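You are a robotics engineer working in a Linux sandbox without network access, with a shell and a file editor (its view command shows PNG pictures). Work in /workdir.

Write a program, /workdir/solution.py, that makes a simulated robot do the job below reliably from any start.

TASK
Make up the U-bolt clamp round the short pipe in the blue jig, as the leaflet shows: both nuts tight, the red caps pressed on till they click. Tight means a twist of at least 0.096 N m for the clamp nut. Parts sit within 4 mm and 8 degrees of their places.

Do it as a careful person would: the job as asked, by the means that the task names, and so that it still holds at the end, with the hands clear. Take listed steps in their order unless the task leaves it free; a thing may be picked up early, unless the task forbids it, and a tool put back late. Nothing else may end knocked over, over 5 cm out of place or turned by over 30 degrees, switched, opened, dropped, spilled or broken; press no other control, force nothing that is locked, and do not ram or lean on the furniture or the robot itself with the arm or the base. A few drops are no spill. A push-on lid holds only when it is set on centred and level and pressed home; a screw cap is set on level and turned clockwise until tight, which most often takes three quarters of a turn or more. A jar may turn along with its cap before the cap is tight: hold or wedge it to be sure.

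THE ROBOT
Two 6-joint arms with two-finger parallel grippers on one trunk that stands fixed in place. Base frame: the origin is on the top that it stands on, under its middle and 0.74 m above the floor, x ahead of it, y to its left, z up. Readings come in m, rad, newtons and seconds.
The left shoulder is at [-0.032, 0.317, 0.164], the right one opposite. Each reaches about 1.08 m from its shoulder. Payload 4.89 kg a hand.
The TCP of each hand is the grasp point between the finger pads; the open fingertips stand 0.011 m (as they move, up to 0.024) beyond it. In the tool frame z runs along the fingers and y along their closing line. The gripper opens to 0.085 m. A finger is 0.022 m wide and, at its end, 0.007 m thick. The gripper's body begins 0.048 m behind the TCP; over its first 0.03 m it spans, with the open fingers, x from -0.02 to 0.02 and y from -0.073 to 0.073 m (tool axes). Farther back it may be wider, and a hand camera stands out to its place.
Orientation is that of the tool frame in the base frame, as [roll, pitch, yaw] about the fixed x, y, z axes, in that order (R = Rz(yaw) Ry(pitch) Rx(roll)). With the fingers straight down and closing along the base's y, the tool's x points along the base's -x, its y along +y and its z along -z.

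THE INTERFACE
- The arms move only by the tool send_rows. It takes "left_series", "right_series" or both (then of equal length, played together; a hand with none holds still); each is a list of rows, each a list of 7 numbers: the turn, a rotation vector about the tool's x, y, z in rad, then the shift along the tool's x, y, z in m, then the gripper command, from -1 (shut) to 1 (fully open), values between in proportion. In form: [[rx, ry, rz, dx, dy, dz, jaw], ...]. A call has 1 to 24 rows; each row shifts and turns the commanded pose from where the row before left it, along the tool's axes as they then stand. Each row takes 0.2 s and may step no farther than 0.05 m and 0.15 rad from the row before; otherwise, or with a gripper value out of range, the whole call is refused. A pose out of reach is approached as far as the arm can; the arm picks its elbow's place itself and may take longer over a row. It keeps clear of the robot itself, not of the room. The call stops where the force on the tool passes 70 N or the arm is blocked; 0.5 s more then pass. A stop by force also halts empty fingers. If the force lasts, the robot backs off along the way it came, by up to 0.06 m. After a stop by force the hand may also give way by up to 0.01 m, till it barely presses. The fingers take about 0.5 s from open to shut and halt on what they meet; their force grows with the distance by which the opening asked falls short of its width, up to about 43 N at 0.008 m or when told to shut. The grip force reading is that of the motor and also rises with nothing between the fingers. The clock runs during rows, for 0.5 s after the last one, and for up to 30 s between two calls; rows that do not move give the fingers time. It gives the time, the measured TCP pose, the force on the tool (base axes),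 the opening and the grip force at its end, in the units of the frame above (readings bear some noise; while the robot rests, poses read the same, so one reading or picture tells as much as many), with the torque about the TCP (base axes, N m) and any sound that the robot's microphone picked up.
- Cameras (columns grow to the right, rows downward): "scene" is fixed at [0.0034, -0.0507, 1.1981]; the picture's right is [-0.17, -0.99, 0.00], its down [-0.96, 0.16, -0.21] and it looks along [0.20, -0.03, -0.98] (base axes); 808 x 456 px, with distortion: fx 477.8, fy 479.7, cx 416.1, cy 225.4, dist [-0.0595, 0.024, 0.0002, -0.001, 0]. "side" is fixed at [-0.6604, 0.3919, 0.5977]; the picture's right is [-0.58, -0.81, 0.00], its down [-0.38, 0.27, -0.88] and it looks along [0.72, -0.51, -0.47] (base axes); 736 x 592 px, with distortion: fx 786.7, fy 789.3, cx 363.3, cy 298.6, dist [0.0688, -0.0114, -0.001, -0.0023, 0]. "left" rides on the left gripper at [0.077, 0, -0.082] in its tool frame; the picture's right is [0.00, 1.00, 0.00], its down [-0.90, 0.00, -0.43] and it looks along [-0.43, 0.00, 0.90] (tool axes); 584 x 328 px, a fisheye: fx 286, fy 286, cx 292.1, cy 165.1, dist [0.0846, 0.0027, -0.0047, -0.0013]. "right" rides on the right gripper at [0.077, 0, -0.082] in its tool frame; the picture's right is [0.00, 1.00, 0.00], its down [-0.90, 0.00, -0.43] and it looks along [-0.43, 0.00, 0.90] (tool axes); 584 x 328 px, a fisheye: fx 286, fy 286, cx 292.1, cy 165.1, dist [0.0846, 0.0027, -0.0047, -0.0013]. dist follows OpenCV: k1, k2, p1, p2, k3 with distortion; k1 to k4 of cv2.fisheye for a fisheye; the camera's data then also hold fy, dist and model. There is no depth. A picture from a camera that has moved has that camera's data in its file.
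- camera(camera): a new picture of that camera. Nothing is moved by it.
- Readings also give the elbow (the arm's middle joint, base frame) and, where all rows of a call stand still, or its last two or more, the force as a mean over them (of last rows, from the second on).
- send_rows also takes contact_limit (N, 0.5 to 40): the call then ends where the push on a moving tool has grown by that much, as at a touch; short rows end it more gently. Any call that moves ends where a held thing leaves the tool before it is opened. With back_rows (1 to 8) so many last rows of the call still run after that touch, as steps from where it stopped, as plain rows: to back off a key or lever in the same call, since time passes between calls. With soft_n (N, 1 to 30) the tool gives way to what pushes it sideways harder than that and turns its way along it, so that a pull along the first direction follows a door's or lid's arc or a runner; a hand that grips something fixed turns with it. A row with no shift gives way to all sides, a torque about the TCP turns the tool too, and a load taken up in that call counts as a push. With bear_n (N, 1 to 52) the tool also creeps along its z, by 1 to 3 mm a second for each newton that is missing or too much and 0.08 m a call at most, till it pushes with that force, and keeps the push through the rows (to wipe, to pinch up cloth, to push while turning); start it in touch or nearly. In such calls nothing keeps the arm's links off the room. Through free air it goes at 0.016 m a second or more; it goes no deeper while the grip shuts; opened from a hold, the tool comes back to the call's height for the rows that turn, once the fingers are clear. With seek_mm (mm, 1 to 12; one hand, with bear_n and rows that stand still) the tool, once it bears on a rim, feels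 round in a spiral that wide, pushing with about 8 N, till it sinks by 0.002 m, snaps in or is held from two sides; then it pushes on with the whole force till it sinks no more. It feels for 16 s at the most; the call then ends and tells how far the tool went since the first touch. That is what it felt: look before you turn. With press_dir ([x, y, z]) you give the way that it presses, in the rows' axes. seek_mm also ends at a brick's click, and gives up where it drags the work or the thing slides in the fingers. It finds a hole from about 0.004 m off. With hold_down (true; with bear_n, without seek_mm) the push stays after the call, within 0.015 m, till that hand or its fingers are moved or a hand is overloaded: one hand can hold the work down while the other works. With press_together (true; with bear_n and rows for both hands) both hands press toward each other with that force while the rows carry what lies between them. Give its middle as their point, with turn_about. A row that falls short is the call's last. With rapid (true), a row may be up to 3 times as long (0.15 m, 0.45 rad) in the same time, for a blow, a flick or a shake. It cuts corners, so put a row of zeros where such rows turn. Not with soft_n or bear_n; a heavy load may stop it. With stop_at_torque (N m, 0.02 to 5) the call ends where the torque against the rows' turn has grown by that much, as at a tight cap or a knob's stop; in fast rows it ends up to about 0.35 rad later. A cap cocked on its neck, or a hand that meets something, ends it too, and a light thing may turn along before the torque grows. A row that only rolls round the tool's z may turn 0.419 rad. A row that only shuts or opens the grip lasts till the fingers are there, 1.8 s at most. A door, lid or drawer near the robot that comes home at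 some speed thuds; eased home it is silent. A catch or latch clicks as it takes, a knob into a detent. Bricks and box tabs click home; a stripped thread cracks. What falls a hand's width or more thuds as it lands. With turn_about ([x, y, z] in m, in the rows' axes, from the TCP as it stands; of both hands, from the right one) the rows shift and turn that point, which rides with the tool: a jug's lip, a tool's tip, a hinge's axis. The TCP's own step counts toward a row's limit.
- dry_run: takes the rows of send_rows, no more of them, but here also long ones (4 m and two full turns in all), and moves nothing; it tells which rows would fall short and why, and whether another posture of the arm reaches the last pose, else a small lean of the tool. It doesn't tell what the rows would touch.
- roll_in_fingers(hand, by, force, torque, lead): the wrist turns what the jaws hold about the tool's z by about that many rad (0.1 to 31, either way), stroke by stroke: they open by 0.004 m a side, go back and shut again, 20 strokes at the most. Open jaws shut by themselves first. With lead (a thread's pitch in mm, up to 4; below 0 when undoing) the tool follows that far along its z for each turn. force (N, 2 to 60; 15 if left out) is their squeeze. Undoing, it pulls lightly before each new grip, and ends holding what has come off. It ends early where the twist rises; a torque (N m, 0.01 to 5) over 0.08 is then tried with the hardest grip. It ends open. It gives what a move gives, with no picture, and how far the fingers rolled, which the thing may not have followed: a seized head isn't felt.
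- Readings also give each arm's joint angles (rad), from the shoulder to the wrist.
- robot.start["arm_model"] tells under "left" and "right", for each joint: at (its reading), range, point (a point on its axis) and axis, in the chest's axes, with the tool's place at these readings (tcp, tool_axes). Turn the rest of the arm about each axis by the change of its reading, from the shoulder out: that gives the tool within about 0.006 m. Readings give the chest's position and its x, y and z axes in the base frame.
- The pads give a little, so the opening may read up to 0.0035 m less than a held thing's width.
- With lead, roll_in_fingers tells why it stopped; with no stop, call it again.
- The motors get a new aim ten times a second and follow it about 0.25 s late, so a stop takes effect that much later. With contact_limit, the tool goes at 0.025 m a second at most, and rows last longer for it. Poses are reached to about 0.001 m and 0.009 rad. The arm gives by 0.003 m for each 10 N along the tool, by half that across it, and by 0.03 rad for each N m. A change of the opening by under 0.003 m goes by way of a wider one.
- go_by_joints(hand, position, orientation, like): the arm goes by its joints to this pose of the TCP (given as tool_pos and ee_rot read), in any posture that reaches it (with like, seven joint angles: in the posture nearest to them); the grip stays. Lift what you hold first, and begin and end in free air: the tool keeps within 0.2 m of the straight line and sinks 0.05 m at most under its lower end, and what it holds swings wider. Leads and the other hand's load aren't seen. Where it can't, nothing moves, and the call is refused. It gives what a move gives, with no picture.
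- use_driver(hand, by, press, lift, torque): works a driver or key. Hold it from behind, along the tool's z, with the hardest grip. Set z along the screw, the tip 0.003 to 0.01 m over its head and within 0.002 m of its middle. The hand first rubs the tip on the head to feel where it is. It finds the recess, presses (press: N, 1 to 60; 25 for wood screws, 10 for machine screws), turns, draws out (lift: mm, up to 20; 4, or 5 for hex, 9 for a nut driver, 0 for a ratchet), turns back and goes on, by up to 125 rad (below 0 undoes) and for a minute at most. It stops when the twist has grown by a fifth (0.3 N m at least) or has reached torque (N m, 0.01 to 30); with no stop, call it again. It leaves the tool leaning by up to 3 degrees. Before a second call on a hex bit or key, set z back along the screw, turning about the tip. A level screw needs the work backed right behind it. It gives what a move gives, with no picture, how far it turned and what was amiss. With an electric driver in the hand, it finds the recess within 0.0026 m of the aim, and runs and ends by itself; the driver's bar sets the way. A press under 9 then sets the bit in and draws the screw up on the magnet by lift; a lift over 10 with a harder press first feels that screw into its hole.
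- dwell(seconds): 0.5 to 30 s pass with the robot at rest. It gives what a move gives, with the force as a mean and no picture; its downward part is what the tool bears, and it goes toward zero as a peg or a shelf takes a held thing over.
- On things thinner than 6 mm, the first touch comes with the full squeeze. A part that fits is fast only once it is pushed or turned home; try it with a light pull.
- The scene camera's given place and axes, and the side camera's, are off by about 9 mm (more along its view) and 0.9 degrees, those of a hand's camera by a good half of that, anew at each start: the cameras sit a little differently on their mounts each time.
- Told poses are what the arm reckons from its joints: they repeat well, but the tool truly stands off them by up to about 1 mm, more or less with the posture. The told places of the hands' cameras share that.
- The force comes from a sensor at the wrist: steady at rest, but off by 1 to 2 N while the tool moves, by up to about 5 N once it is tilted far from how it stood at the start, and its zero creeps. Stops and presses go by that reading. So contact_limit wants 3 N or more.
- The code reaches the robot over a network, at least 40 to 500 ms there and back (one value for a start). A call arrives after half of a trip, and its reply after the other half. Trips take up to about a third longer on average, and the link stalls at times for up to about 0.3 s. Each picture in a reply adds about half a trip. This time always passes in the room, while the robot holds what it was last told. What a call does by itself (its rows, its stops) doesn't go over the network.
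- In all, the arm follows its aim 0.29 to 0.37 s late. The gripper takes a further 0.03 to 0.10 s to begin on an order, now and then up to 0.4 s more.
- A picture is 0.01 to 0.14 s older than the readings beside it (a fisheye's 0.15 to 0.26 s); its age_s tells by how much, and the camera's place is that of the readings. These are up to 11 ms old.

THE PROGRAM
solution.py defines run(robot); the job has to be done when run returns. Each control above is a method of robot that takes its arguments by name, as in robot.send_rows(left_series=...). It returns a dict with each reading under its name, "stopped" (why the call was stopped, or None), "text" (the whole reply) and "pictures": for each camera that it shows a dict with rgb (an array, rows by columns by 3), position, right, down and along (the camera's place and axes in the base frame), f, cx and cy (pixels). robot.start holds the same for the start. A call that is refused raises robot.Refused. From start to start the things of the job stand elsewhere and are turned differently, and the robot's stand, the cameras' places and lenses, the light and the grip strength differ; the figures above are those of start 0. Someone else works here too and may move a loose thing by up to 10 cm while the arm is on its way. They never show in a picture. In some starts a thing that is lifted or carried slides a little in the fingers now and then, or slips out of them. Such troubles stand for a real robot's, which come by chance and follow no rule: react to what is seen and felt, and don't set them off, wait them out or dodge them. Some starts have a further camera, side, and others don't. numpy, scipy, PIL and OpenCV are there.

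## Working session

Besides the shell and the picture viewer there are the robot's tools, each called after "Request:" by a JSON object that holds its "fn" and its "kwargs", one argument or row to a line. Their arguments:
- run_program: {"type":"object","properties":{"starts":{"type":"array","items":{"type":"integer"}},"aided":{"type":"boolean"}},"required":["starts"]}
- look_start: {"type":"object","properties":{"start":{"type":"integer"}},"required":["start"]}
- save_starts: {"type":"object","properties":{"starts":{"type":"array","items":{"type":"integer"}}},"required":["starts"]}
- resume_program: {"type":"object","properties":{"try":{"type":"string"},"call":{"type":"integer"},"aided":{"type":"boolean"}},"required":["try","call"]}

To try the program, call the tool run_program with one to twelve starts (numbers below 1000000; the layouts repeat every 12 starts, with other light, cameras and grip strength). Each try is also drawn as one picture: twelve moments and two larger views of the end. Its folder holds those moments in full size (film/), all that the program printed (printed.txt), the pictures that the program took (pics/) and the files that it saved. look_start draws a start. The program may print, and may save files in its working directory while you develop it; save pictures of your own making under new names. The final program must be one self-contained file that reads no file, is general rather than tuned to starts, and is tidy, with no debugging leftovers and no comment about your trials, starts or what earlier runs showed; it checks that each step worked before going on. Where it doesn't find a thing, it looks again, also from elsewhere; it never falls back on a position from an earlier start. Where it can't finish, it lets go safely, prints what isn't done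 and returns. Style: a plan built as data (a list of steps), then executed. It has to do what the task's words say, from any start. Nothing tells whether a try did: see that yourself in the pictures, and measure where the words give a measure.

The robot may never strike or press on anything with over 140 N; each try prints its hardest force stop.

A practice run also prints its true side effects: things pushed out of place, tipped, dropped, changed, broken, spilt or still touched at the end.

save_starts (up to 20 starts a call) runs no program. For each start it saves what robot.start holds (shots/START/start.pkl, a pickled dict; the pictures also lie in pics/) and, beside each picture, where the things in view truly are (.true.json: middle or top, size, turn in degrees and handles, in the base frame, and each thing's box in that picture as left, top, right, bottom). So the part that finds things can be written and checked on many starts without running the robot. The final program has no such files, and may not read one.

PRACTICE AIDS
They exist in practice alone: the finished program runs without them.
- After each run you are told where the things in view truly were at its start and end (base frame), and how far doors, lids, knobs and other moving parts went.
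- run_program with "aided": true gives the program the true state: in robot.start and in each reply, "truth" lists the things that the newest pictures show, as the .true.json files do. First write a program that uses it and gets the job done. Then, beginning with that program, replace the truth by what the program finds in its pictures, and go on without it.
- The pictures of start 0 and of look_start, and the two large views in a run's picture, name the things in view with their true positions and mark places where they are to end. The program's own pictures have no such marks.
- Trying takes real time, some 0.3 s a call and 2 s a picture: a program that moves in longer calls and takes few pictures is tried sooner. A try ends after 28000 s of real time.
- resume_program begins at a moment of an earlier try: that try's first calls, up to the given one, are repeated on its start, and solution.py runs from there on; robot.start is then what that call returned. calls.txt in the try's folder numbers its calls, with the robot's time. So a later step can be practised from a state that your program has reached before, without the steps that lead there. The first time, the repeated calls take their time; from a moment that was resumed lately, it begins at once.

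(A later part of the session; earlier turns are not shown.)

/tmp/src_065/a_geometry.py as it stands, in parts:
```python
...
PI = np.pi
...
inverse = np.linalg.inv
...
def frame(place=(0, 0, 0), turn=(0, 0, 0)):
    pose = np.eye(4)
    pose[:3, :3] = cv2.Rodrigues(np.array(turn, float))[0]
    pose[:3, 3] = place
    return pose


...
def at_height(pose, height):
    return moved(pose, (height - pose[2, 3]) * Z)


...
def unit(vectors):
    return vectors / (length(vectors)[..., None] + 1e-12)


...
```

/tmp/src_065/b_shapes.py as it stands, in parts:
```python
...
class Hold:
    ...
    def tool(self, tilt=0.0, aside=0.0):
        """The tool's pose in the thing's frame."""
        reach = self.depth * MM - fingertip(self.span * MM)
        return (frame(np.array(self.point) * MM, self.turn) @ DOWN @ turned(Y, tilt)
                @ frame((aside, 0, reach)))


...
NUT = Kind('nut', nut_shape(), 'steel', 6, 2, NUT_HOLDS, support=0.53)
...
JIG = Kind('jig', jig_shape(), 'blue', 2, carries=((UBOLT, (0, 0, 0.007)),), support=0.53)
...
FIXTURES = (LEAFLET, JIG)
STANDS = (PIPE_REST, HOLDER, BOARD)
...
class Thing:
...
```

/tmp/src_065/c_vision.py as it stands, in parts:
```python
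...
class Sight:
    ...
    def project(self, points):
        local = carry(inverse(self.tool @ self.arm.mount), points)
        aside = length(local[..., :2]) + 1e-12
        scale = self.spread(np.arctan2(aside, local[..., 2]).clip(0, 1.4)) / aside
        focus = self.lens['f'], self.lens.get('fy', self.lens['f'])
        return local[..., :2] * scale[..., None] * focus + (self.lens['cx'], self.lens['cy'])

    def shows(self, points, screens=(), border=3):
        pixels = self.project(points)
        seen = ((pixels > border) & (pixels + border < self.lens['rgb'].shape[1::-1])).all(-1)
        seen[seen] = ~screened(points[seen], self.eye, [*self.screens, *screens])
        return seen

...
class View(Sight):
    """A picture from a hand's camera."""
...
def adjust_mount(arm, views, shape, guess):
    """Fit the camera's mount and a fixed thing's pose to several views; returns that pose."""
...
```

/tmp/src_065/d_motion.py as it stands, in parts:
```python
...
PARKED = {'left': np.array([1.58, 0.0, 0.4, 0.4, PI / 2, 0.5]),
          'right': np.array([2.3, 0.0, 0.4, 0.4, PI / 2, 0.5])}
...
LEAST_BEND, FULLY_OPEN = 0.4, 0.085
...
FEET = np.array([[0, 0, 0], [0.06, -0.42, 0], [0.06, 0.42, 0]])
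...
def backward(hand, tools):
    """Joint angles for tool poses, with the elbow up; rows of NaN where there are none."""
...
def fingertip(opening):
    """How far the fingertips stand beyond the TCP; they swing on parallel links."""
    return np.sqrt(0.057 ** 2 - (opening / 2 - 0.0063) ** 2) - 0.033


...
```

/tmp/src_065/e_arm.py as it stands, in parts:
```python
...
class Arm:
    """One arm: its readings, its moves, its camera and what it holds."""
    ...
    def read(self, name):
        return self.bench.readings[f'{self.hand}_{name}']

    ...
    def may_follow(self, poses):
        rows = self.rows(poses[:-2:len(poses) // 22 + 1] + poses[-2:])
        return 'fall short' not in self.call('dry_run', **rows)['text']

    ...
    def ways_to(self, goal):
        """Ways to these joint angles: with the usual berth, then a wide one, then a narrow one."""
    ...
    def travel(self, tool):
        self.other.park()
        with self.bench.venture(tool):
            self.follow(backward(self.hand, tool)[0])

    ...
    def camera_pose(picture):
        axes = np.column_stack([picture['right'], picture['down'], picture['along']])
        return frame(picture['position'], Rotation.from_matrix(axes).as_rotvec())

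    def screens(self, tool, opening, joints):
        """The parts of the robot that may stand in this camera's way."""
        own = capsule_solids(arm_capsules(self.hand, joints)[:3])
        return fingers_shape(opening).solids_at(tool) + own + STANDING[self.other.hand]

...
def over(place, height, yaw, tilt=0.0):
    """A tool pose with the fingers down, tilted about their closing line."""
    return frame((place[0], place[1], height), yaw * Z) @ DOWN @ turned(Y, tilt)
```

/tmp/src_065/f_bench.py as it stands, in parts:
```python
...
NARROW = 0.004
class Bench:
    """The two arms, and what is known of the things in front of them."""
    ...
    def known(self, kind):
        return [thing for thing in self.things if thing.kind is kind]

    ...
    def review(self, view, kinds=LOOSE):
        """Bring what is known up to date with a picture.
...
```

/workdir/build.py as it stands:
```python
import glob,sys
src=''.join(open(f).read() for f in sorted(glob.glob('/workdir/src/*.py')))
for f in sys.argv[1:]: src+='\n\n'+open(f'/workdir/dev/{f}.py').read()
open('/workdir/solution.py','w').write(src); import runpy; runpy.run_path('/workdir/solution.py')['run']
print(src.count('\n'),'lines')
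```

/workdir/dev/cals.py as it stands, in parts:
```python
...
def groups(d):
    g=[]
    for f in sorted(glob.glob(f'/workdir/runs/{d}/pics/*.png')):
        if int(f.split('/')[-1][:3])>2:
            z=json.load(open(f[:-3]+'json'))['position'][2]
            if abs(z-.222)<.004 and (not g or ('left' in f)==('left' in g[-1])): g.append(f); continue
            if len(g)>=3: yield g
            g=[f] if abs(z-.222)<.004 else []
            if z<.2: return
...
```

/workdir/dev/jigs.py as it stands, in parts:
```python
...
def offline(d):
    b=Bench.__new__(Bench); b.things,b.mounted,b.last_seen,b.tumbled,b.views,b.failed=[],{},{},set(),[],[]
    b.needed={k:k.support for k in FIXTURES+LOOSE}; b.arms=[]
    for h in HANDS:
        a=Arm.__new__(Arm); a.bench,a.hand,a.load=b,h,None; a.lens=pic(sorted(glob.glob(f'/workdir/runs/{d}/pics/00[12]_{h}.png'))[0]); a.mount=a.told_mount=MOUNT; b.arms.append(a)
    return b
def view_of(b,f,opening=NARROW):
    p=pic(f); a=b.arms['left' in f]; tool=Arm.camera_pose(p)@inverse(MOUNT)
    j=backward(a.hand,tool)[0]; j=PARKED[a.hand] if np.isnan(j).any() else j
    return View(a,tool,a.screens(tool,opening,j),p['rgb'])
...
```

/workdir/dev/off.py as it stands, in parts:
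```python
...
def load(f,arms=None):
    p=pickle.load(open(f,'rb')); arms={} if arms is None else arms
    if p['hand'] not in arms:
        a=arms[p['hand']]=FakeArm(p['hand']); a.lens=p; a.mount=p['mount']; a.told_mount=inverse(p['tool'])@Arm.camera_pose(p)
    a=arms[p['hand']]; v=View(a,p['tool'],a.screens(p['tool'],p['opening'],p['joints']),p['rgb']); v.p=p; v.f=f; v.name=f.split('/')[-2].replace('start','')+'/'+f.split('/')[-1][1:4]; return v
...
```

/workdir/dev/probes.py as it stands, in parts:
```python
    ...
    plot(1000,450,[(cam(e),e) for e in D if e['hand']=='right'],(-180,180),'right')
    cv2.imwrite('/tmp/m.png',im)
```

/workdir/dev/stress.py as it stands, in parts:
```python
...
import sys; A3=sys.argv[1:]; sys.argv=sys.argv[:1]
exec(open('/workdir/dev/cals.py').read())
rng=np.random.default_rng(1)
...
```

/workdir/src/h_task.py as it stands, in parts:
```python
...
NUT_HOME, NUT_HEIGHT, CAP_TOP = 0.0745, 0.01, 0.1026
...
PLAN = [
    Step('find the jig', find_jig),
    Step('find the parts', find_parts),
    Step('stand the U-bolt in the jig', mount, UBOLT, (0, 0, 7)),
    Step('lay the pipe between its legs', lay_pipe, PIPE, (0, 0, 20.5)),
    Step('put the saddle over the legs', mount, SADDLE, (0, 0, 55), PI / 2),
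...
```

Request:
{"fn": "run_program", "kwargs": {
  "starts": [236,237,238,239,240,241,242,243,244,245,246,247]
}}

```text
start 236: the program ran to its end; ended at 1070 s after 436 calls; force stops 0; side effects: none; picture: runs/065_start236/film.png
truly, at the start (base frame, m): u-bolt middle [0.157, 0.113, 0.051], turned -63.0 degrees; short pipe middle [0.245, 0.042, 0.021], turned -111.0 degrees; saddle middle [0.06, 0.255, 0.008], turned 143.0 degrees; clamp washer middle [0.25, -0.281, 0.027], turned -76.0 degrees; clamp washer middle [0.264, -0.336, 0.027], turned -76.0 degrees; clamp nut middle [0.088, -0.069, 0.005], turned -13.0 degrees; red thread cap middle [0.154, -0.219, 0.008], turned 162.0 degrees; clamp nut middle [0.052, -0.273, 0.005], turned 147.0 degrees; red thread cap middle [0.282, -0.094, 0.008], turned 164.0 degrees; leaflet middle [0.446, -0.094, 0.133], turned -81.0 degrees; rack post middle [0.261, -0.664, 0.128], turned -90.0 degrees; rack post middle [0.261, -0.736, 0.128], turned -90.0 degrees
truly, at the end (base frame, m): u-bolt middle [0.191, -0.08, 0.051], turned -90.0 degrees; short pipe middle [0.19, -0.08, 0.042], turned -89.0 degrees; saddle middle [0.19, -0.081, 0.063], turned 90.0 degrees; clamp washer middle [0.191, -0.053, 0.073], turned -40.0 degrees; clamp washer middle [0.191, -0.109, 0.072], turned -82.0 degrees; clamp nut middle [0.191, -0.109, 0.08], turned 31.0 degrees; red thread cap middle [0.192, -0.109, 0.094], turned 176.0 degrees; clamp nut middle [0.191, -0.053, 0.081], turned 91.0 degrees; red thread cap middle [0.192, -0.053, 0.095], turned 148.0 degrees
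put the saddle over the legs: the saddle is not where it was seen
The clamp is made up: both nuts are tight and both caps have clicked.

start 237: the program ran to its end; ended at 1059 s after 451 calls; force stops 0; side effects: none; picture: runs/065_start237/film.png
truly, at the start (base frame, m): u-bolt middle [0.201, 0.088, 0.051], turned -61.0 degrees; short pipe middle [0.316, 0.292, 0.021], turned 110.0 degrees; saddle middle [0.319, 0.187, 0.008], turned 80.0 degrees; clamp washer middle [0.216, -0.274, 0.027], turned -90.0 degrees; clamp washer middle [0.216, -0.33, 0.027], turned -90.0 degrees; clamp nut middle [0.004, -0.281, 0.005], turned -58.0 degrees; red thread cap middle [0.234, -0.211, 0.008], turned 43.0 degrees; clamp nut middle [0.129, -0.259, 0.005], turned 89.0 degrees; red thread cap middle [0.241, -0.176, 0.008], turned 2.0 degrees; rack post middle [0.261, -0.736, 0.128], turned -90.0 degrees; rack post middle [0.261, -0.664, 0.128], turned -90.0 degrees; leaflet middle [0.472, -0.113, 0.133], turned -89.0 degrees; post holder middle [0.265, -0.7, 0.015], turned -90.0 degrees; yellow sign middle [0.151, -0.74, 0.03], turned -90.0 degrees; bin rail middle [0.115, -0.74, 0.033], turned -90.0 degrees; rail holder middle [0.115, -0.74, 0.012], turned -90.0 degrees
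truly, at the end (base frame, m): u-bolt middle [0.191, -0.08, 0.051], turned -90.0 degrees; short pipe middle [0.19, -0.08, 0.042], turned 90.0 degrees; saddle middle [0.19, -0.081, 0.063], turned 90.0 degrees; clamp washer middle [0.191, -0.053, 0.074], turned -48.0 degrees; clamp washer middle [0.191, -0.109, 0.072], turned -70.0 degrees; clamp nut middle [0.191, -0.109, 0.08], turned -31.0 degrees; red thread cap middle [0.192, -0.109, 0.094], turned 28.0 degrees; clamp nut middle [0.191, -0.053, 0.081], turned 91.0 degrees; red thread cap middle [0.192, -0.053, 0.095], turned 16.0 degrees
The clamp is made up: both nuts are tight and both caps have clicked.

start 238: the program ran to its end; ended at 1249 s after 495 calls; force stops 0; side effects: none; picture: runs/065_start238/film.png
truly, at the start (base frame, m): u-bolt middle [0.26, 0.151, 0.051], turned -72.0 degrees; short pipe middle [0.371, 0.317, 0.021], turned -90.0 degrees; saddle middle [0.054, 0.109, 0.008], turned 76.0 degrees; clamp washer middle [0.232, -0.222, 0.027], turned -114.0 degrees; clamp washer middle [0.209, -0.274, 0.027], turned -114.0 degrees; clamp nut middle [0.259, -0.117, 0.005], turned -169.0 degrees; red thread cap middle [0.023, -0.109, 0.008], turned -51.0 degrees; clamp nut middle [0.1, -0.11, 0.005], turned -72.0 degrees; red thread cap middle [0.11, -0.026, 0.008], turned 109.0 degrees; leaflet middle [0.459, -0.069, 0.133], turned -87.0 degrees; black holder middle [0.26, 0.151, 0.026], turned -72.0 degrees; rack post middle [0.261, -0.614, 0.128], turned -90.0 degrees
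truly, at the end (base frame, m): u-bolt middle [0.191, -0.03, 0.051], turned -90.0 degrees; short pipe middle [0.193, -0.03, 0.042], turned -89.0 degrees; saddle middle [0.19, -0.03, 0.063], turned 90.0 degrees; clamp washer middle [0.191, -0.003, 0.073], turned -2.0 degrees; clamp washer middle [0.191, -0.059, 0.073], turned -90.0 degrees; clamp nut middle [0.191, -0.059, 0.079], turned -150.0 degrees; red thread cap middle [0.192, -0.003, 0.095], turned -127.0 degrees; clamp nut middle [0.191, -0.003, 0.081], turned -150.0 degrees; red thread cap middle [0.192, -0.059, 0.094], turned 125.0 degrees
The clamp is made up: both nuts are tight and both caps have clicked.

start 239: the program ran to its end; ended at 1183 s after 480 calls; force stops 0; side effects: none; picture: runs/065_start239/film.png
truly, at the start (base frame, m): u-bolt middle [0.171, 0.108, 0.051], turned -120.0 degrees; short pipe middle [0.04, 0.274, 0.021], turned -8.0 degrees; saddle middle [0.329, 0.287, 0.008], turned 5.0 degrees; clamp washer middle [0.087, -0.245, 0.027], turned -51.0 degrees; clamp washer middle [0.122, -0.288, 0.027], turned -51.0 degrees; clamp nut middle [0.078, -0.129, 0.005], turned 16.0 degrees; red thread cap middle [0.082, -0.089, 0.008], turned -25.0 degrees; clamp nut middle [0.277, -0.163, 0.005], turned -121.0 degrees; red thread cap middle [0.235, -0.405, 0.008], turned 140.0 degrees; leaflet middle [0.428, -0.063, 0.133], turned -95.0 degrees
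truly, at the end (base frame, m): u-bolt middle [0.19, -0.08, 0.051], turned -90.0 degrees; short pipe middle [0.192, -0.08, 0.042], turned -88.0 degrees; saddle middle [0.19, -0.079, 0.063], turned -89.0 degrees; clamp washer middle [0.19, -0.051, 0.072], turned -122.0 degrees; clamp washer middle [0.19, -0.107, 0.074], turned -93.0 degrees; clamp nut middle [0.191, -0.051, 0.079], turned 15.0 degrees; red thread cap middle [0.191, -0.05, 0.094], turned -100.0 degrees; clamp nut middle [0.191, -0.107, 0.081], turned -151.0 degrees; red thread cap middle [0.191, -0.106, 0.095], turned -174.0 degrees
The clamp is made up: both nuts are tight and both caps have clicked.

start 240: the program ran to its end; ended at 1585 s after 623 calls; force stops 0; side effects: none; picture: runs/065_start240/film.png
truly, at the start (base frame, m): u-bolt middle [0.207, 0.146, 0.051], turned -82.0 degrees; short pipe middle [0.296, 0.295, 0.021], turned 52.0 degrees; saddle middle [0.001, 0.165, 0.008], turned 68.0 degrees; clamp washer middle [0.164, -0.155, 0.027], turned -75.0 degrees; clamp washer middle [0.178, -0.209, 0.027], turned -75.0 degrees; clamp nut middle [0.131, -0.323, 0.005], turned 49.0 degrees; red thread cap middle [0.065, -0.266, 0.008], turned 102.0 degrees; clamp nut middle [0.238, 0.049, 0.005], turned -153.0 degrees; red thread cap middle [-0.004, -0.282, 0.008], turned 28.0 degrees; leaflet middle [0.413, -0.057, 0.133], turned -76.0 degrees; rack post middle [0.211, -0.614, 0.128], turned -90.0 degrees; rack post middle [0.211, -0.686, 0.128], turned -90.0 degrees; washer board middle [0.171, -0.182, 0.015], turned -75.0 degrees; post holder middle [0.215, -0.65, 0.015], turned -90.0 degrees; black holder middle [0.208, 0.146, 0.026], turned -82.0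 degrees
truly, at the end (base frame, m): u-bolt middle [0.14, -0.029, 0.051], turned -91.0 degrees; short pipe middle [0.14, -0.03, 0.042], turned 90.0 degrees; saddle middle [0.139, -0.029, 0.063], turned -91.0 degrees; clamp washer middle [0.14, -0.001, 0.073], turned 2.0 degrees; clamp washer middle [0.14, -0.057, 0.073], turned -49.0 degrees; clamp nut middle [0.14, -0.057, 0.081], turned -29.0 degrees; red thread cap middle [0.096, -0.351, 0.008], turned 99.0 degrees; clamp nut middle [0.14, -0.001, 0.08], turned 149.0 degrees; red thread cap middle [0.14, -0.001, 0.095], turned 132.0 degrees
put on the left cap: the fingers did not close squarely on the cap
put on the right cap: not to be seen: cap
put on the right cap: not to be seen: cap
put on the right cap: not to be seen: cap
put on the right cap: neither hand can get at the cap
put on the right cap: neither hand can get at the cap
put on the right cap: neither hand can get at the cap
put on the right cap: neither hand can get at the cap
put on the right cap: neither hand can get at the cap
put on the right cap: neither hand can get at the cap
put on the right cap: neither hand can get at the cap
Not done: put on the right cap; press the left cap till it clicks; press the right cap till it clicks; set the clamp upright; leave the pipe rest in its place

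start 241: the program ran to its end; ended at 1114 s after 534 calls; force stops 0; side effects: none; picture: runs/065_start241/film.png
truly, at the start (base frame, m): u-bolt middle [0.136, 0.124, 0.051], turned -59.0 degrees; short pipe middle [0.292, 0.063, 0.021], turned 50.0 degrees; saddle middle [0.283, 0.229, 0.008], turned 131.0 degrees; clamp washer middle [0.246, -0.287, 0.027], turned -99.0 degrees; clamp washer middle [0.237, -0.342, 0.027], turned -99.0 degrees; clamp nut middle [0.261, -0.067, 0.005], turned 19.0 degrees; red thread cap middle [0.107, -0.029, 0.008], turned -89.0 degrees; clamp nut middle [0.046, -0.244, 0.005], turned 156.0 degrees; red thread cap middle [0.148, -0.006, 0.008], turned -65.0 degrees; leaflet middle [0.463, -0.014, 0.133], turned -87.0 degrees; washer board middle [0.241, -0.314, 0.015], turned -99.0 degrees; pipe rest middle [0.2, 0.24, 0.01], turned -90.0 degrees; rack post middle [0.261, -0.664, 0.128], turned -90.0 degrees
truly, at the end (base frame, m): u-bolt middle [0.19, -0.079, 0.051], turned -90.0 degrees; short pipe middle [0.189, -0.08, 0.042], turned 90.0 degrees; saddle middle [0.189, -0.079, 0.063], turned 90.0 degrees; clamp washer middle [0.19, -0.051, 0.072], turned -60.0 degrees; clamp washer middle [0.19, -0.107, 0.073], turned -93.0 degrees; clamp nut middle [0.19, -0.051, 0.079], turned -150.0 degrees; red thread cap middle [0.189, -0.107, 0.095], turned -42.0 degrees; clamp nut middle [0.19, -0.107, 0.081], turned -153.0 degrees; red thread cap middle [0.189, -0.051, 0.094], turned -19.0 degrees
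put on the left nut: the fingers did not close squarely on the nut
The clamp is made up: both nuts are tight and both caps have clicked.

start 242: the program ran to its end; ended at 1068 s after 466 calls; force stops 0; side effects: none; picture: runs/065_start242/film.png
truly, at the start (base frame, m): u-bolt middle [0.166, 0.09, 0.051], turned -87.0 degrees; short pipe middle [0.084, 0.049, 0.021], turned 2.0 degrees; saddle middle [0.305, 0.145, 0.008], turned -149.0 degrees; clamp washer middle [0.233, -0.263, 0.027], turned -99.0 degrees; clamp washer middle [0.224, -0.319, 0.027], turned -99.0 degrees; clamp nut middle [0.341, -0.142, 0.005], turned -163.0 degrees; red thread cap middle [0.307, -0.322, 0.008], turned -111.0 degrees; clamp nut middle [0.082, -0.113, 0.005], turned 88.0 degrees; red thread cap middle [0.32, -0.387, 0.008], turned 7.0 degrees; leaflet middle [0.484, -0.165, 0.133], turned -94.0 degrees; rack post middle [0.261, -0.664, 0.128], turned -90.0 degrees; rack post middle [0.261, -0.736, 0.128], turned -90.0 degrees; post holder middle [0.265, -0.7, 0.015], turned -90.0 degrees; washer board middle [0.229, -0.291, 0.015], turned -99.0 degrees; black holder middle [0.167, 0.09, 0.026], turned -87.0 degrees; yellow sign middle [0.151, -0.74, 0.03], turned -90.0 degrees
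truly, at the end (base frame, m): u-bolt middle [0.19, -0.08, 0.051], turned -90.0 degrees; short pipe middle [0.188, -0.08, 0.042], turned -92.0 degrees; saddle middle [0.189, -0.08, 0.063], turned -91.0 degrees; clamp washer middle [0.19, -0.052, 0.073], turned -51.0 degrees; clamp washer middle [0.189, -0.108, 0.073], turned -92.0 degrees; clamp nut middle [0.19, -0.107, 0.08], turned -151.0 degrees; red thread cap middle [0.19, -0.051, 0.094], turned -67.0 degrees; clamp nut middle [0.19, -0.051, 0.08], turned 29.0 degrees; red thread cap middle [0.19, -0.107, 0.096], turned 83.0 degrees
The clamp is made up: both nuts are tight and both caps have clicked.

start 243: the program ran to its end; ended at 1004 s after 441 calls; force stops 0; side effects: none; picture: runs/065_start243/film.png
truly, at the start (base frame, m): u-bolt middle [0.229, 0.18, 0.051], turned -90.0 degrees; short pipe middle [0.054, 0.249, 0.021], turned -18.0 degrees; saddle middle [0.31, 0.031, 0.008], turned 48.0 degrees; clamp washer middle [0.168, -0.142, 0.027], turned -97.0 degrees; clamp washer middle [0.161, -0.197, 0.027], turned -97.0 degrees; clamp nut middle [0.178, -0.309, 0.005], turned 119.0 degrees; red thread cap middle [0.167, 0.123, 0.008], turned -132.0 degrees; clamp nut middle [-0.023, -0.097, 0.005], turned 99.0 degrees; red thread cap middle [0.322, -0.164, 0.008], turned 36.0 degrees; leaflet middle [0.471, 0.028, 0.133], turned -87.0 degrees; black holder middle [0.23, 0.18, 0.026], turned -90.0 degrees
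truly, at the end (base frame, m): u-bolt middle [0.19, -0.03, 0.051], turned -91.0 degrees; short pipe middle [0.189, -0.03, 0.042], turned -92.0 degrees; saddle middle [0.19, -0.03, 0.063], turned 88.0 degrees; clamp washer middle [0.19, -0.002, 0.073], turned -6.0 degrees; clamp washer middle [0.189, -0.058, 0.073], turned -9.0 degrees; clamp nut middle [0.19, -0.002, 0.08], turned -151.0 degrees; red thread cap middle [0.189, -0.057, 0.095], turned -147.0 degrees; clamp nut middle [0.189, -0.058, 0.08], turned 27.0 degrees; red thread cap middle [0.19, -0.001, 0.094], turned 80.0 degrees
put on the left nut: the fingers did not close squarely on the nut
The clamp is made up: both nuts are tight and both caps have clicked.

start 244: the program ran to its end; ended at 1009 s after 445 calls; force stops 0; side effects: none; picture: runs/065_start244/film.png
truly, at the start (base frame, m): u-bolt middle [0.224, 0.102, 0.051], turned -96.0 degrees; short pipe middle [0.108, 0.107, 0.021], turned 120.0 degrees; saddle middle [0.045, -0.103, 0.008], turned 112.0 degrees; clamp washer middle [0.235, -0.328, 0.027], turned -104.0 degrees; clamp washer middle [0.222, -0.382, 0.027], turned -104.0 degrees; clamp nut middle [0.081, -0.189, 0.005], turned -43.0 degrees; red thread cap middle [0.252, -0.178, 0.008], turned 34.0 degrees; clamp nut middle [0.259, 0.009, 0.005], turned -135.0 degrees; red thread cap middle [0.166, -0.217, 0.008], turned 160.0 degrees; leaflet middle [0.438, 0.011, 0.133], turned -98.0 degrees; rack post middle [0.261, -0.664, 0.128], turned -90.0 degrees; rack post middle [0.261, -0.736, 0.128], turned -90.0 degrees; washer board middle [0.228, -0.355, 0.015], turned -104.0 degrees; post holder middle [0.265, -0.7, 0.015], turned -90.0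 degrees; black holder middle [0.225, 0.102, 0.026], turned -96.0 degrees; yellow sign middle [0.151, -0.74, 0.03], turned -90.0 degrees
truly, at the end (base frame, m): u-bolt middle [0.19, -0.08, 0.051], turned -90.0 degrees; short pipe middle [0.192, -0.08, 0.042], turned 91.0 degrees; saddle middle [0.19, -0.08, 0.063], turned 90.0 degrees; clamp washer middle [0.191, -0.052, 0.072], turned -61.0 degrees; clamp washer middle [0.191, -0.108, 0.074], turned -67.0 degrees; clamp nut middle [0.191, -0.108, 0.08], turned -28.0 degrees; red thread cap middle [0.191, -0.107, 0.095], turned 65.0 degrees; clamp nut middle [0.191, -0.052, 0.08], turned 150.0 degrees; red thread cap middle [0.191, -0.051, 0.094], turned 141.0 degrees
put on the left cap: the cap is not where it was seen
The clamp is made up: both nuts are tight and both caps have clicked.

start 245: the program ran to its end; ended at 1160 s after 471 calls; force stops 0; side effects: none; picture: runs/065_start245/film.png
truly, at the start (base frame, m): u-bolt middle [0.25, 0.151, 0.051], turned -76.0 degrees; short pipe middle [0.027, 0.094, 0.021], turned 95.0 degrees; saddle middle [0.375, 0.29, 0.008], turned 120.0 degrees; clamp washer middle [0.233, -0.261, 0.027], turned -93.0 degrees; clamp washer middle [0.23, -0.317, 0.027], turned -93.0 degrees; clamp nut middle [0.4, -0.342, 0.005], turned -5.0 degrees; red thread cap middle [0.194, -0.17, 0.008], turned -46.0 degrees; clamp nut middle [0.067, -0.058, 0.005], turned 100.0 degrees; red thread cap middle [0.041, -0.264, 0.008], turned 8.0 degrees; leaflet middle [0.457, -0.03, 0.133], turned -93.0 degrees; rack post middle [0.261, -0.614, 0.128], turned -90.0 degrees; rack post middle [0.261, -0.686, 0.128], turned -90.0 degrees; black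 holder middle [0.25, 0.151, 0.026], turned -76.0 degrees
truly, at the end (base frame, m): u-bolt middle [0.19, -0.03, 0.051], turned -90.0 degrees; short pipe middle [0.191, -0.03, 0.042], turned 89.0 degrees; saddle middle [0.191, -0.03, 0.063], turned 89.0 degrees; clamp washer middle [0.19, -0.001, 0.073], turned 10.0 degrees; clamp washer middle [0.19, -0.057, 0.073], turned -85.0 degrees; clamp nut middle [0.191, -0.001, 0.08], turned 31.0 degrees; red thread cap middle [0.191, -0.001, 0.094], turned -30.0 degrees; clamp nut middle [0.191, -0.057, 0.08], turned -30.0 degrees; red thread cap middle [0.191, -0.057, 0.095], turned 53.0 degrees
The clamp is made up: both nuts are tight and both caps have clicked.

start 246: the program ran to its end; ended at 1156 s after 590 calls; force stops 0; side effects: none; picture: runs/065_start246/film.png
truly, at the start (base frame, m): u-bolt middle [0.285, 0.073, 0.051], turned -91.0 degrees; short pipe middle [0.097, 0.16, 0.021], turned -114.0 degrees; saddle middle [0.303, -0.123, 0.008], turned -147.0 degrees; clamp washer middle [0.272, -0.242, 0.027], turned -71.0 degrees; clamp washer middle [0.289, -0.295, 0.027], turned -71.0 degrees; clamp nut middle [0.101, -0.229, 0.005], turned -173.0 degrees; red thread cap middle [0.138, -0.32, 0.008], turned -48.0 degrees; clamp nut middle [-0.019, -0.347, 0.005], turned 139.0 degrees; red thread cap middle [0.087, -0.16, 0.008], turned 76.0 degrees; rack post middle [0.261, -0.664, 0.128], turned -90.0 degrees; rack post middle [0.261, -0.736, 0.128], turned -90.0 degrees; leaflet middle [0.483, -0.113, 0.133], turned -97.0 degrees; post holder middle [0.265, -0.7, 0.015], turned -90.0 degrees; yellow sign middle [0.151, -0.74, 0.03], turned -90.0 degrees; bin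 rail middle [0.115, -0.74, 0.033], turned -90.0 degrees; black holder middle [0.286, 0.073, 0.026], turned -91.0 degrees
truly, at the end (base frame, m): u-bolt middle [0.19, -0.079, 0.051], turned -90.0 degrees; short pipe middle [0.19, -0.079, 0.042], turned -89.0 degrees; saddle middle [0.19, -0.079, 0.063], turned -90.0 degrees; clamp washer middle [0.191, -0.051, 0.072], turned -123.0 degrees; clamp washer middle [0.19, -0.107, 0.074], turned -36.0 degrees; clamp nut middle [0.191, -0.051, 0.08], turned -151.0 degrees; red thread cap middle [0.191, -0.107, 0.095], turned 89.0 degrees; clamp nut middle [0.191, -0.107, 0.081], turned -90.0 degrees; red thread cap middle [0.191, -0.051, 0.094], turned 91.0 degrees
The clamp is made up: both nuts are tight and both caps have clicked.

start 247: the program ran to its end; ended at 1124 s after 484 calls; force stops 0; side effects: none; picture: runs/065_start247/film.png
truly, at the start (base frame, m): u-bolt middle [0.287, 0.115, 0.051], turned -88.0 degrees; short pipe middle [0.278, -0.01, 0.021], turned -1.0 degrees; saddle middle [0.063, -0.096, 0.008], turned -45.0 degrees; clamp washer middle [0.302, -0.264, 0.027], turned -74.0 degrees; clamp washer middle [0.318, -0.318, 0.027], turned -74.0 degrees; clamp nut middle [-0.018, -0.178, 0.005], turned -38.0 degrees; red thread cap middle [0.291, -0.123, 0.008], turned 81.0 degrees; clamp nut middle [0.291, -0.166, 0.005], turned 39.0 degrees; red thread cap middle [0.116, -0.304, 0.008], turned -11.0 degrees; rack post middle [0.261, -0.664, 0.128], turned -90.0 degrees; leaflet middle [0.459, 0.036, 0.133], turned -89.0 degrees; rack post middle [0.261, -0.736, 0.128], turned -90.0 degrees; post holder middle [0.265, -0.7, 0.015], turned -90.0 degrees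; black holder middle [0.287, 0.115, 0.026], turned -88.0 degrees; washer board middle [0.31, -0.291, 0.015], turned -74.0 degrees; yellow sign middle [0.151, -0.74, 0.03], turned -90.0 degrees
truly, at the end (base frame, m): u-bolt middle [0.19, -0.079, 0.051], turned -91.0 degrees; short pipe middle [0.188, -0.08, 0.042], turned -93.0 degrees; saddle middle [0.19, -0.079, 0.063], turned -92.0 degrees; clamp washer middle [0.19, -0.051, 0.072], turned 48.0 degrees; clamp washer middle [0.189, -0.107, 0.074], turned 58.0 degrees; clamp nut middle [0.19, -0.107, 0.081], turned -153.0 degrees; red thread cap middle [0.19, -0.051, 0.094], turned 126.0 degrees; clamp nut middle [0.19, -0.051, 0.08], turned 29.0 degrees; red thread cap middle [0.19, -0.106, 0.096], turned 96.0 degrees
The clamp is made up: both nuts are tight and both caps have clicked.
```

```bash
cd /workdir; python - <<'EOF'
import glob,json
print(' '.join(f"{f.split('/')[-1][:5]}:{json.load(open(f))['position'][2]*1000:.0f}" for f in sorted(glob.glob(f'runs/065_start240/pics/*.json'))[50:]))
EOF
cat > /tmp/t.py <<'EOF'
import sys; sys.argv=sys.argv[:1]
exec(open('/workdir/dev/cals.py').read())
d='065_start240'; b=offline(d); ims=[]; P=np.array([[.096,-.351,.008]])
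for f in sorted(glob.glob(f'/workdir/runs/{d}/pics/*.png')):
    if int(f.split('/')[-1][:3])<440: continue
    v=view_of(b,f); u,w=v.project(P)[0].astype(int)
    if 20<u<564 and 20<w<308:
        im=cv2.copyMakeBorder(cv2.imread(f),60,60,60,60,0)[w:w+120,u:u+120]; im=cv2.resize(im,(160,160)); cv2.putText(im,f.split('/')[-1][:5]+' %d %.2f'%(v.shows(P)[0],unit(v.eye-P[0])[2]),(2,12),0,.4,(0,255,255),1); ims.append(im)
ims=ims[:40]
while len(ims)%8: ims.append(ims[0]*0)
cv2.imwrite('/tmp/m.png',np.vstack([np.hstack(ims[i:i+8]) for i in range(0,len(ims),8)]))
EOF
python /tmp/t.py
```

```text
332_l:212 341_l:231 345_l:152 357_l:229 365_l:221 452_l:231 455_l:152 468_l:231 471_l:152 485_l:228 494_l:221 497_l:298 500_l:298 502_l:298 505_l:297 508_l:298 510_l:296 513_l:298 518_l:296 521_l:298 528_r:296 531_r:298 534_r:298 538_r:297 541_r:297 543_r:297 545_r:298 548_r:296 552_r:298 556_r:298 560_r:296 563_r:296 567_r:296 570_r:298 573_r:298 577_r:297 580_r:297 583_r:298 588_r:299 591_r:299 593_r:297 596_r:298 599_r:298 603_r:297 607_r:297 610_r:298 614_r:297 617_r:297 621_r:297 625_r:294 629_r:299 632_r:296 635_r:297 637_r:297 640_r:297 643_r:297 646_r:297 649_r:298 657_l:297 659_l:298 662_l:297 664_l:298 667_l:297 669_l:297 671_l:297 674_l:297 676_l:297
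```

View /tmp/m.png

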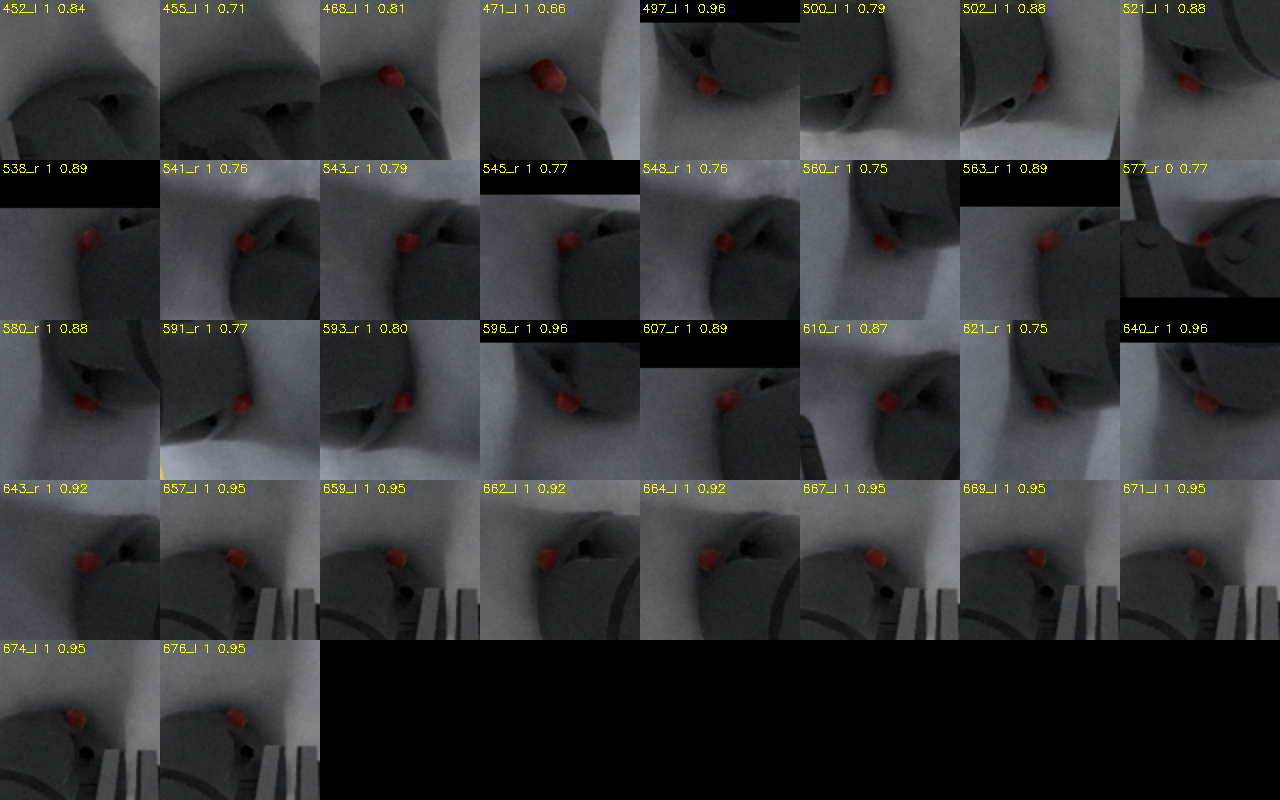

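```bash
cd /workdir && cat dev/feas.py | head -30; cat > dev/case.py <<'EOF'
import json
def recalibrated(robot,d):
    b=Bench(robot); L=int(d.split('start')[1])%12; jig=frame((*((.14,-.03) if L==0 else (.19,-.03) if L in(3,5,10) else (.19,-.08)),0))
    def view(f,opening):
        p=json.load(open(f[:-3]+'json')); a=b.arms['left' in f]; tool=Arm.camera_pose(p)@inverse(a.told_mount); j=backward(a.hand,tool)[0]
        return View(a,tool,a.screens(tool,opening,PARKED[a.hand] if np.isnan(j).any() else j),cv2.imread(f)[...,::-1].copy())
    fs=[f for f in sorted(glob.glob(f'/workdir/runs/{d}/pics/*.png')) if 2<int(f.split('/')[-1][:3])<70]
    vs=[view(f,NARROW) for f in fs]
    for v in vs:
        if v.tool[2,3]>.3: b.review(v,FIXTURES)
    for a in b.arms:
        a.jig=adjust_mount(a,[view(f,FULLY_OPEN) for f,v in zip(fs,vs) if v.arm is a and abs(v.tool[2,3]-.14)<.005][:5],JIG.shape,jig); a.opening=a.read('opening')
    b.known(JIG)[0].pose=a.jig
    for v in vs:
        if v.tool[2,3]<.3: b.review(v)
    return b
def run(robot):
    b=recalibrated(robot,'065_start240')
    b.things=[t for t in b.things if t.kind in STANDS+FIXTURES]
    for s in [s for s in PLAN if s.action in (mount,lay_pipe)][:8]: b.mounted[s]=Thing(s.kind,b.arms[0].jig@s.seat)
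    for s,t in b.mounted.items():
        if s.kind is NUT: t.pose=at_height(t.pose,NUT_HOME)
    print([t.kind.name for t in b.things])
    exec(open('/workdir/dev/case2.py').read(),globals()); more(b)
EOF
cat > dev/case2.py <<'EOF'
def more(b):
    a=b.arms[1]; foot=FEET[1]
    a.opening=.024; a.travel(over((.13,-.27),.15,0))
    for swing in (2.3,):
      for ang in (62,):
        out=np.array([np.cos(np.radians(ang)),np.sin(np.radians(ang)),0])
        for tilt in (-.785,-.59,-.39,.39,.59,.785):
          res=[]
          for r in (.11,.10,.095,.09,.085,.08,.075,.07):
            for yaw in (np.radians(ang),np.radians(ang)+PI):
                T=over(foot+r*out,.011,yaw,tilt)@frame(-fingertip(.024)*Z)
                if T[:3,2]@out<0: break
            hov=T@frame(-.12*Z); j=backward('left',hov)[0]
            way=next(a.ways_to(j),None)
            res.append('x' if not way else 'ok' if a.may_follow(way+[T]) else '--')
          print(ang,tilt,res)
EOF
python build.py resume; head -3 dev/harness.py
```

```text
exec(open('/workdir/dev/off.py').read())
class R:
    class Refused(Exception): pass
    def __init__(s,i): s.start=pickle.load(open(f'/workdir/shots/{i}/start.pkl','rb'))
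    def camera(s,camera): return s.start
Arm.may_descend=lambda *a:True
def layout(i):
    seen={(t['name'],tuple(np.round(t['centre'],2))):t for t in lay.things(i)}
    for d in glob.glob('/workdir/runs/01[34]_*')+glob.glob('/workdir/runs/00[345]_*'):
        if startno(d)%12==i:
            for f in glob.glob(d+'/v*.pkl'):
                for t in pickle.load(open(f,'rb')).get('truth') or []:
                    if 'centre' in t: seen[t['name'],tuple(np.round(t['centre'],2))]=t
    b=Bench(R(i)); J=truejig(f'start{i}'); b.things=[Thing(JIG,J)]
    for t in seen.values():
        for k in LOOSE:
            if t['name']==NAMES.get(k.name,k.name) and not any(length(o.pose[:2,3]-t['centre'][:2])<.01 for o in b.known(k)): b.things.append(Thing(k,truepose(t)))
        if t['name']=='leaflet' and b.missing(LEAFLET): b.things.append(Thing(LEAFLET,truepose(t)@frame(-.0965*X)))
    for a in b.arms: a.jig=J; b.readings[a.hand+'_joint angles']=np.insert(PARKED[a.hand],2,0)
    return b
if __name__=='__main__':
  for i in map(int,sys.argv[1:]):
    b=layout(i); out=[]; t0=time.time()
    for st in PLAN:
        if st.action in (mount,lay_pipe) and b.known(st.kind):
            try: g=choose_grasp(b,st)
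            except Setback as e: out.append('!!'+str(e)); continue
            b.things.remove(g.thing); a=g.arm; s=f'{st.kind.name}:{a.hand[0]}{len(seats(a,st,st.kind.holds[0].tool()))}'+('' if g.roomy else ' tight')
            if not g.final or g.tool[2,2]>-.99:
                a.grasp=g; a.load=g.thing; a.grip=inverse(g.local); s+=f' tilt{np.arccos(-g.tool[2,2]):.1f} {(a.grip[:3,3]*1000).round(0)} {g.thing.pose[:2,3]}->{"" if g.final else free_place(a)[:2,3]}'; a.load=None
2057 lines
# development only: logs calls, saves views, compares with the layout's true places
import pickle,time,sys,os,glob
sys.path.insert(0,'/workdir/dev'); import lay
```

```bash
cd /workdir && python build.py harness resume; tail -1 runs/065_start240/calls.txt
```

```text
2126 lines
623 1585.0 s send_rows
```

Request:
{"fn": "resume_program", "kwargs": {
  "try": "065_start240",
  "call": 623,
  "aided": true
}}

```text
start 240: the program crashed; ended at 1586 s after 2 calls; force stops 0; side effects: none; picture: runs/066_start240/film.png
truly, at the start (base frame, m): u-bolt middle [0.207, 0.146, 0.051], turned -82.0 degrees; short pipe middle [0.296, 0.295, 0.021], turned 52.0 degrees; saddle middle [0.001, 0.165, 0.008], turned 68.0 degrees; clamp washer middle [0.164, -0.155, 0.027], turned -75.0 degrees; clamp washer middle [0.178, -0.209, 0.027], turned -75.0 degrees; clamp nut middle [0.131, -0.323, 0.005], turned 49.0 degrees; red thread cap middle [0.065, -0.266, 0.008], turned 102.0 degrees; clamp nut middle [0.238, 0.049, 0.005], turned -153.0 degrees; red thread cap middle [-0.004, -0.282, 0.008], turned 28.0 degrees; leaflet middle [0.413, -0.057, 0.133], turned -76.0 degrees; rack post middle [0.211, -0.614, 0.128], turned -90.0 degrees; rack post middle [0.211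, -0.686, 0.128], turned -90.0 degrees; washer board middle [0.171, -0.182, 0.015], turned -75.0 degrees; post holder middle [0.215, -0.65, 0.015], turned -90.0 degrees; black holder middle [0.208, 0.146, 0.026], turned -82.0 degrees
truly, at the end (base frame, m): u-bolt middle [0.14, -0.029, 0.051], turned -91.0 degrees; short pipe middle [0.14, -0.03, 0.042], turned 90.0 degrees; saddle middle [0.139, -0.029, 0.063], turned -91.0 degrees; clamp washer middle [0.14, -0.001, 0.073], turned 2.0 degrees; clamp washer middle [0.14, -0.057, 0.073], turned -49.0 degrees; clamp nut middle [0.14, -0.057, 0.081], turned -29.0 degrees; red thread cap middle [0.096, -0.351, 0.008], turned 99.0 degrees; clamp nut middle [0.14, -0.001, 0.08], turned 149.0 degrees; red thread cap middle [0.14, -0.001, 0.095], turned 132.0 degrees
Traceback (most recent call last):
  File "<string>", line 18, in run
  File "<string>", line 10, in recalibrated
  File "solution.py", line 1354, in review
    finds = [self.match(view, guess, self.solids()) for guess in guesses]
             ~~~~~~~~~~^^^^^^^^^^^^^^^^^^^^^^^^^^^^
  File "solution.py", line 2080, in match
    if keep or f.support>.4: log(f"    {'keep' if keep else 'scan'} v{view.n} {f.kind.name} {(f.centre[:2]*1000).round(1)} {f.support:.2f}",(f"err {length((t['centre']-f.centre)[:2])*1000:.1f}" if f.kind is not UBOLT else f"err {((t['centre']-carry(f.pose,.0445*Z))*1000).round()} tilt {np.degrees(np.arccos(f.pose[2,2])):.0f}/{t['tilt']}") if t else '')
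                                                                      ^^^^^^
AttributeError: 'View' object has no attribute 'n'
```

```bash
cd /workdir && sed -i '1a View.n=0' dev/case.py; grep -n "def match" -B2 -A6 dev/harness.py | cut -c1-200
```

```text
33-    T=[t for t in Dev.truth or [] if t['name']==NAMES.get(kind.name,kind.name)]
34-    return min(T,key=lambda t:length(t['centre']-c)) if T else None
35:def match(s,view,thing,screens):
36-    f=_match(s,view,thing,screens); t=near(f.kind,f.centre); keep=thing in s.things
37-    if keep or f.support>.4: log(f"    {'keep' if keep else 'scan'} v{view.n} {f.kind.name} {(f.centre[:2]*1000).round(1)} {f.support:.2f}",(f"err {length((t['centre']-f.centre)[:2])*1000:.1f}" if 
38-    return f
39-_best=best_fit
40-def best_fit(view,shape,guesses,*a,**k):
41-    pose,sup=_best(view,shape,guesses,*a,**k); fr=sys._getframe(1); who=fr.f_code.co_name
```

Request:
{"fn": "resume_program", "kwargs": {
  "try": "065_start240",
  "call": 623,
  "aided": true
}}

```text
start 240: the program ran to its end; ended at 1643 s after 53 calls; force stops 0; side effects: none; picture: runs/067_start240/film.png
truly, at the start (base frame, m): u-bolt middle [0.207, 0.146, 0.051], turned -82.0 degrees; short pipe middle [0.296, 0.295, 0.021], turned 52.0 degrees; saddle middle [0.001, 0.165, 0.008], turned 68.0 degrees; clamp washer middle [0.164, -0.155, 0.027], turned -75.0 degrees; clamp washer middle [0.178, -0.209, 0.027], turned -75.0 degrees; clamp nut middle [0.131, -0.323, 0.005], turned 49.0 degrees; red thread cap middle [0.065, -0.266, 0.008], turned 102.0 degrees; clamp nut middle [0.238, 0.049, 0.005], turned -153.0 degrees; red thread cap middle [-0.004, -0.282, 0.008], turned 28.0 degrees; leaflet middle [0.413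, -0.057, 0.133], turned -76.0 degrees; rack post middle [0.211, -0.614, 0.128], turned -90.0 degrees; rack post middle [0.211, -0.686, 0.128], turned -90.0 degrees; washer board middle [0.171, -0.182, 0.015], turned -75.0 degrees; post holder middle [0.215, -0.65, 0.015], turned -90.0 degrees; black holder middle [0.208, 0.146, 0.026], turned -82.0 degrees
truly, at the end (base frame, m): u-bolt middle [0.14, -0.029, 0.051], turned -91.0 degrees; short pipe middle [0.14, -0.03, 0.042], turned 90.0 degrees; saddle middle [0.139, -0.029, 0.063], turned -91.0 degrees; clamp washer middle [0.14, -0.001, 0.073], turned 2.0 degrees; clamp washer middle [0.14, -0.057, 0.073], turned -49.0 degrees; clamp nut middle [0.14, -0.057, 0.081], turned -29.0 degrees; red thread cap middle [0.096, -0.351, 0.008], turned 99.0 degrees; clamp nut middle [0.14, -0.001, 0.08], turned 149.0 degrees; red thread cap middle [0.14, -0.001, 0.095], turned 132.0 degrees; washer board middle [0.171, -0.182, 0.015], turned -75.0 degrees; leaflet middle [0.413, -0.057, 0.133], turned -76.0 degrees; rack post middle [0.211, -0.614, 0.128], turned -90.0 degrees; post holder middle [0.215, -0.65, 0.015], turned -90.0 degrees; rack post middle [0.211, -0.686, 0.128], turned -90.0 degrees; yellow sign middle [0.101, -0.69, 0.03], turned -90.0 degrees; bin rail middle [0.065, -0.69, 0.033], turned -90.0 degrees
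['leaflet', 'jig', 'washer board', 'holder', 'pipe rest']
62 -0.785 ['ok', 'ok', '--', '--', '--', '--', '--', '--']
62 -0.59 ['ok', '--', '--', '--', '--', '--', '--', '--']
62 -0.39 ['ok', '--', '--', '--', '--', '--', '--', '--']
62 0.39 ['--', '--', '--', '--', '--', '--', '--', '--']
62 0.59 ['ok', '--', '--', '--', '--', '--', '--', '--']
62 0.785 ['ok', 'ok', '--', '--', '--', '--', '--', '--']
```

```bash
cd /workdir && grep -i "dry\|short" runs/067_start240/log.txt | cut -c1-330 | sed -n '3,5p'; python build.py; cmp solution.py /tmp/solution_065.py && echo same_as_tested; cat > /tmp/ends.py <<'EOF'
import cv2,glob,json,sys,numpy as np
ims=[]
for d in sorted(glob.glob(f'/workdir/runs/{sys.argv[1]}_*')):
    fs=sorted(glob.glob(d+'/pics/*.png'))
    f=[f for f in fs if abs(json.load(open(f[:-3]+'json'))['position'][2]-0.228)<0.01][-1]
    im=cv2.imread(f); h,w=im.shape[:2]
    im=cv2.resize(im[h//2-114:h//2+66,w//2-120:w//2+120],(240,180)); cv2.putText(im,d[-3:],(3,14),0,.5,(0,255,255),1); ims.append(im)
while len(ims)%4: ims.append(ims[0]*0)
cv2.imwrite('/tmp/ends.png',np.vstack([np.hstack(ims[i:i+4]) for i in range(0,len(ims),4)]))
EOF
python /tmp/ends.py 065
```

```text
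#10 DRY may_follow<more would fall short: row 13 (row 13: the arm would meet the robot's body; short by 0.037 m and 0.0 rad; no clear posture reaches the last pose from here)
#11 DRY may_follow<more would fall short: row 13 (row 13: the arm would meet the robot's body; short by 0.045 m and 0.0 rad; no clear posture reaches the last pose from here)
#12 DRY may_follow<more would fall short: row 13 (row 13: the arm would meet the robot's body; short by 0.051 m and 0.0 rad; no clear posture reaches the last pose from here)
2041 lines
same_as_tested
```

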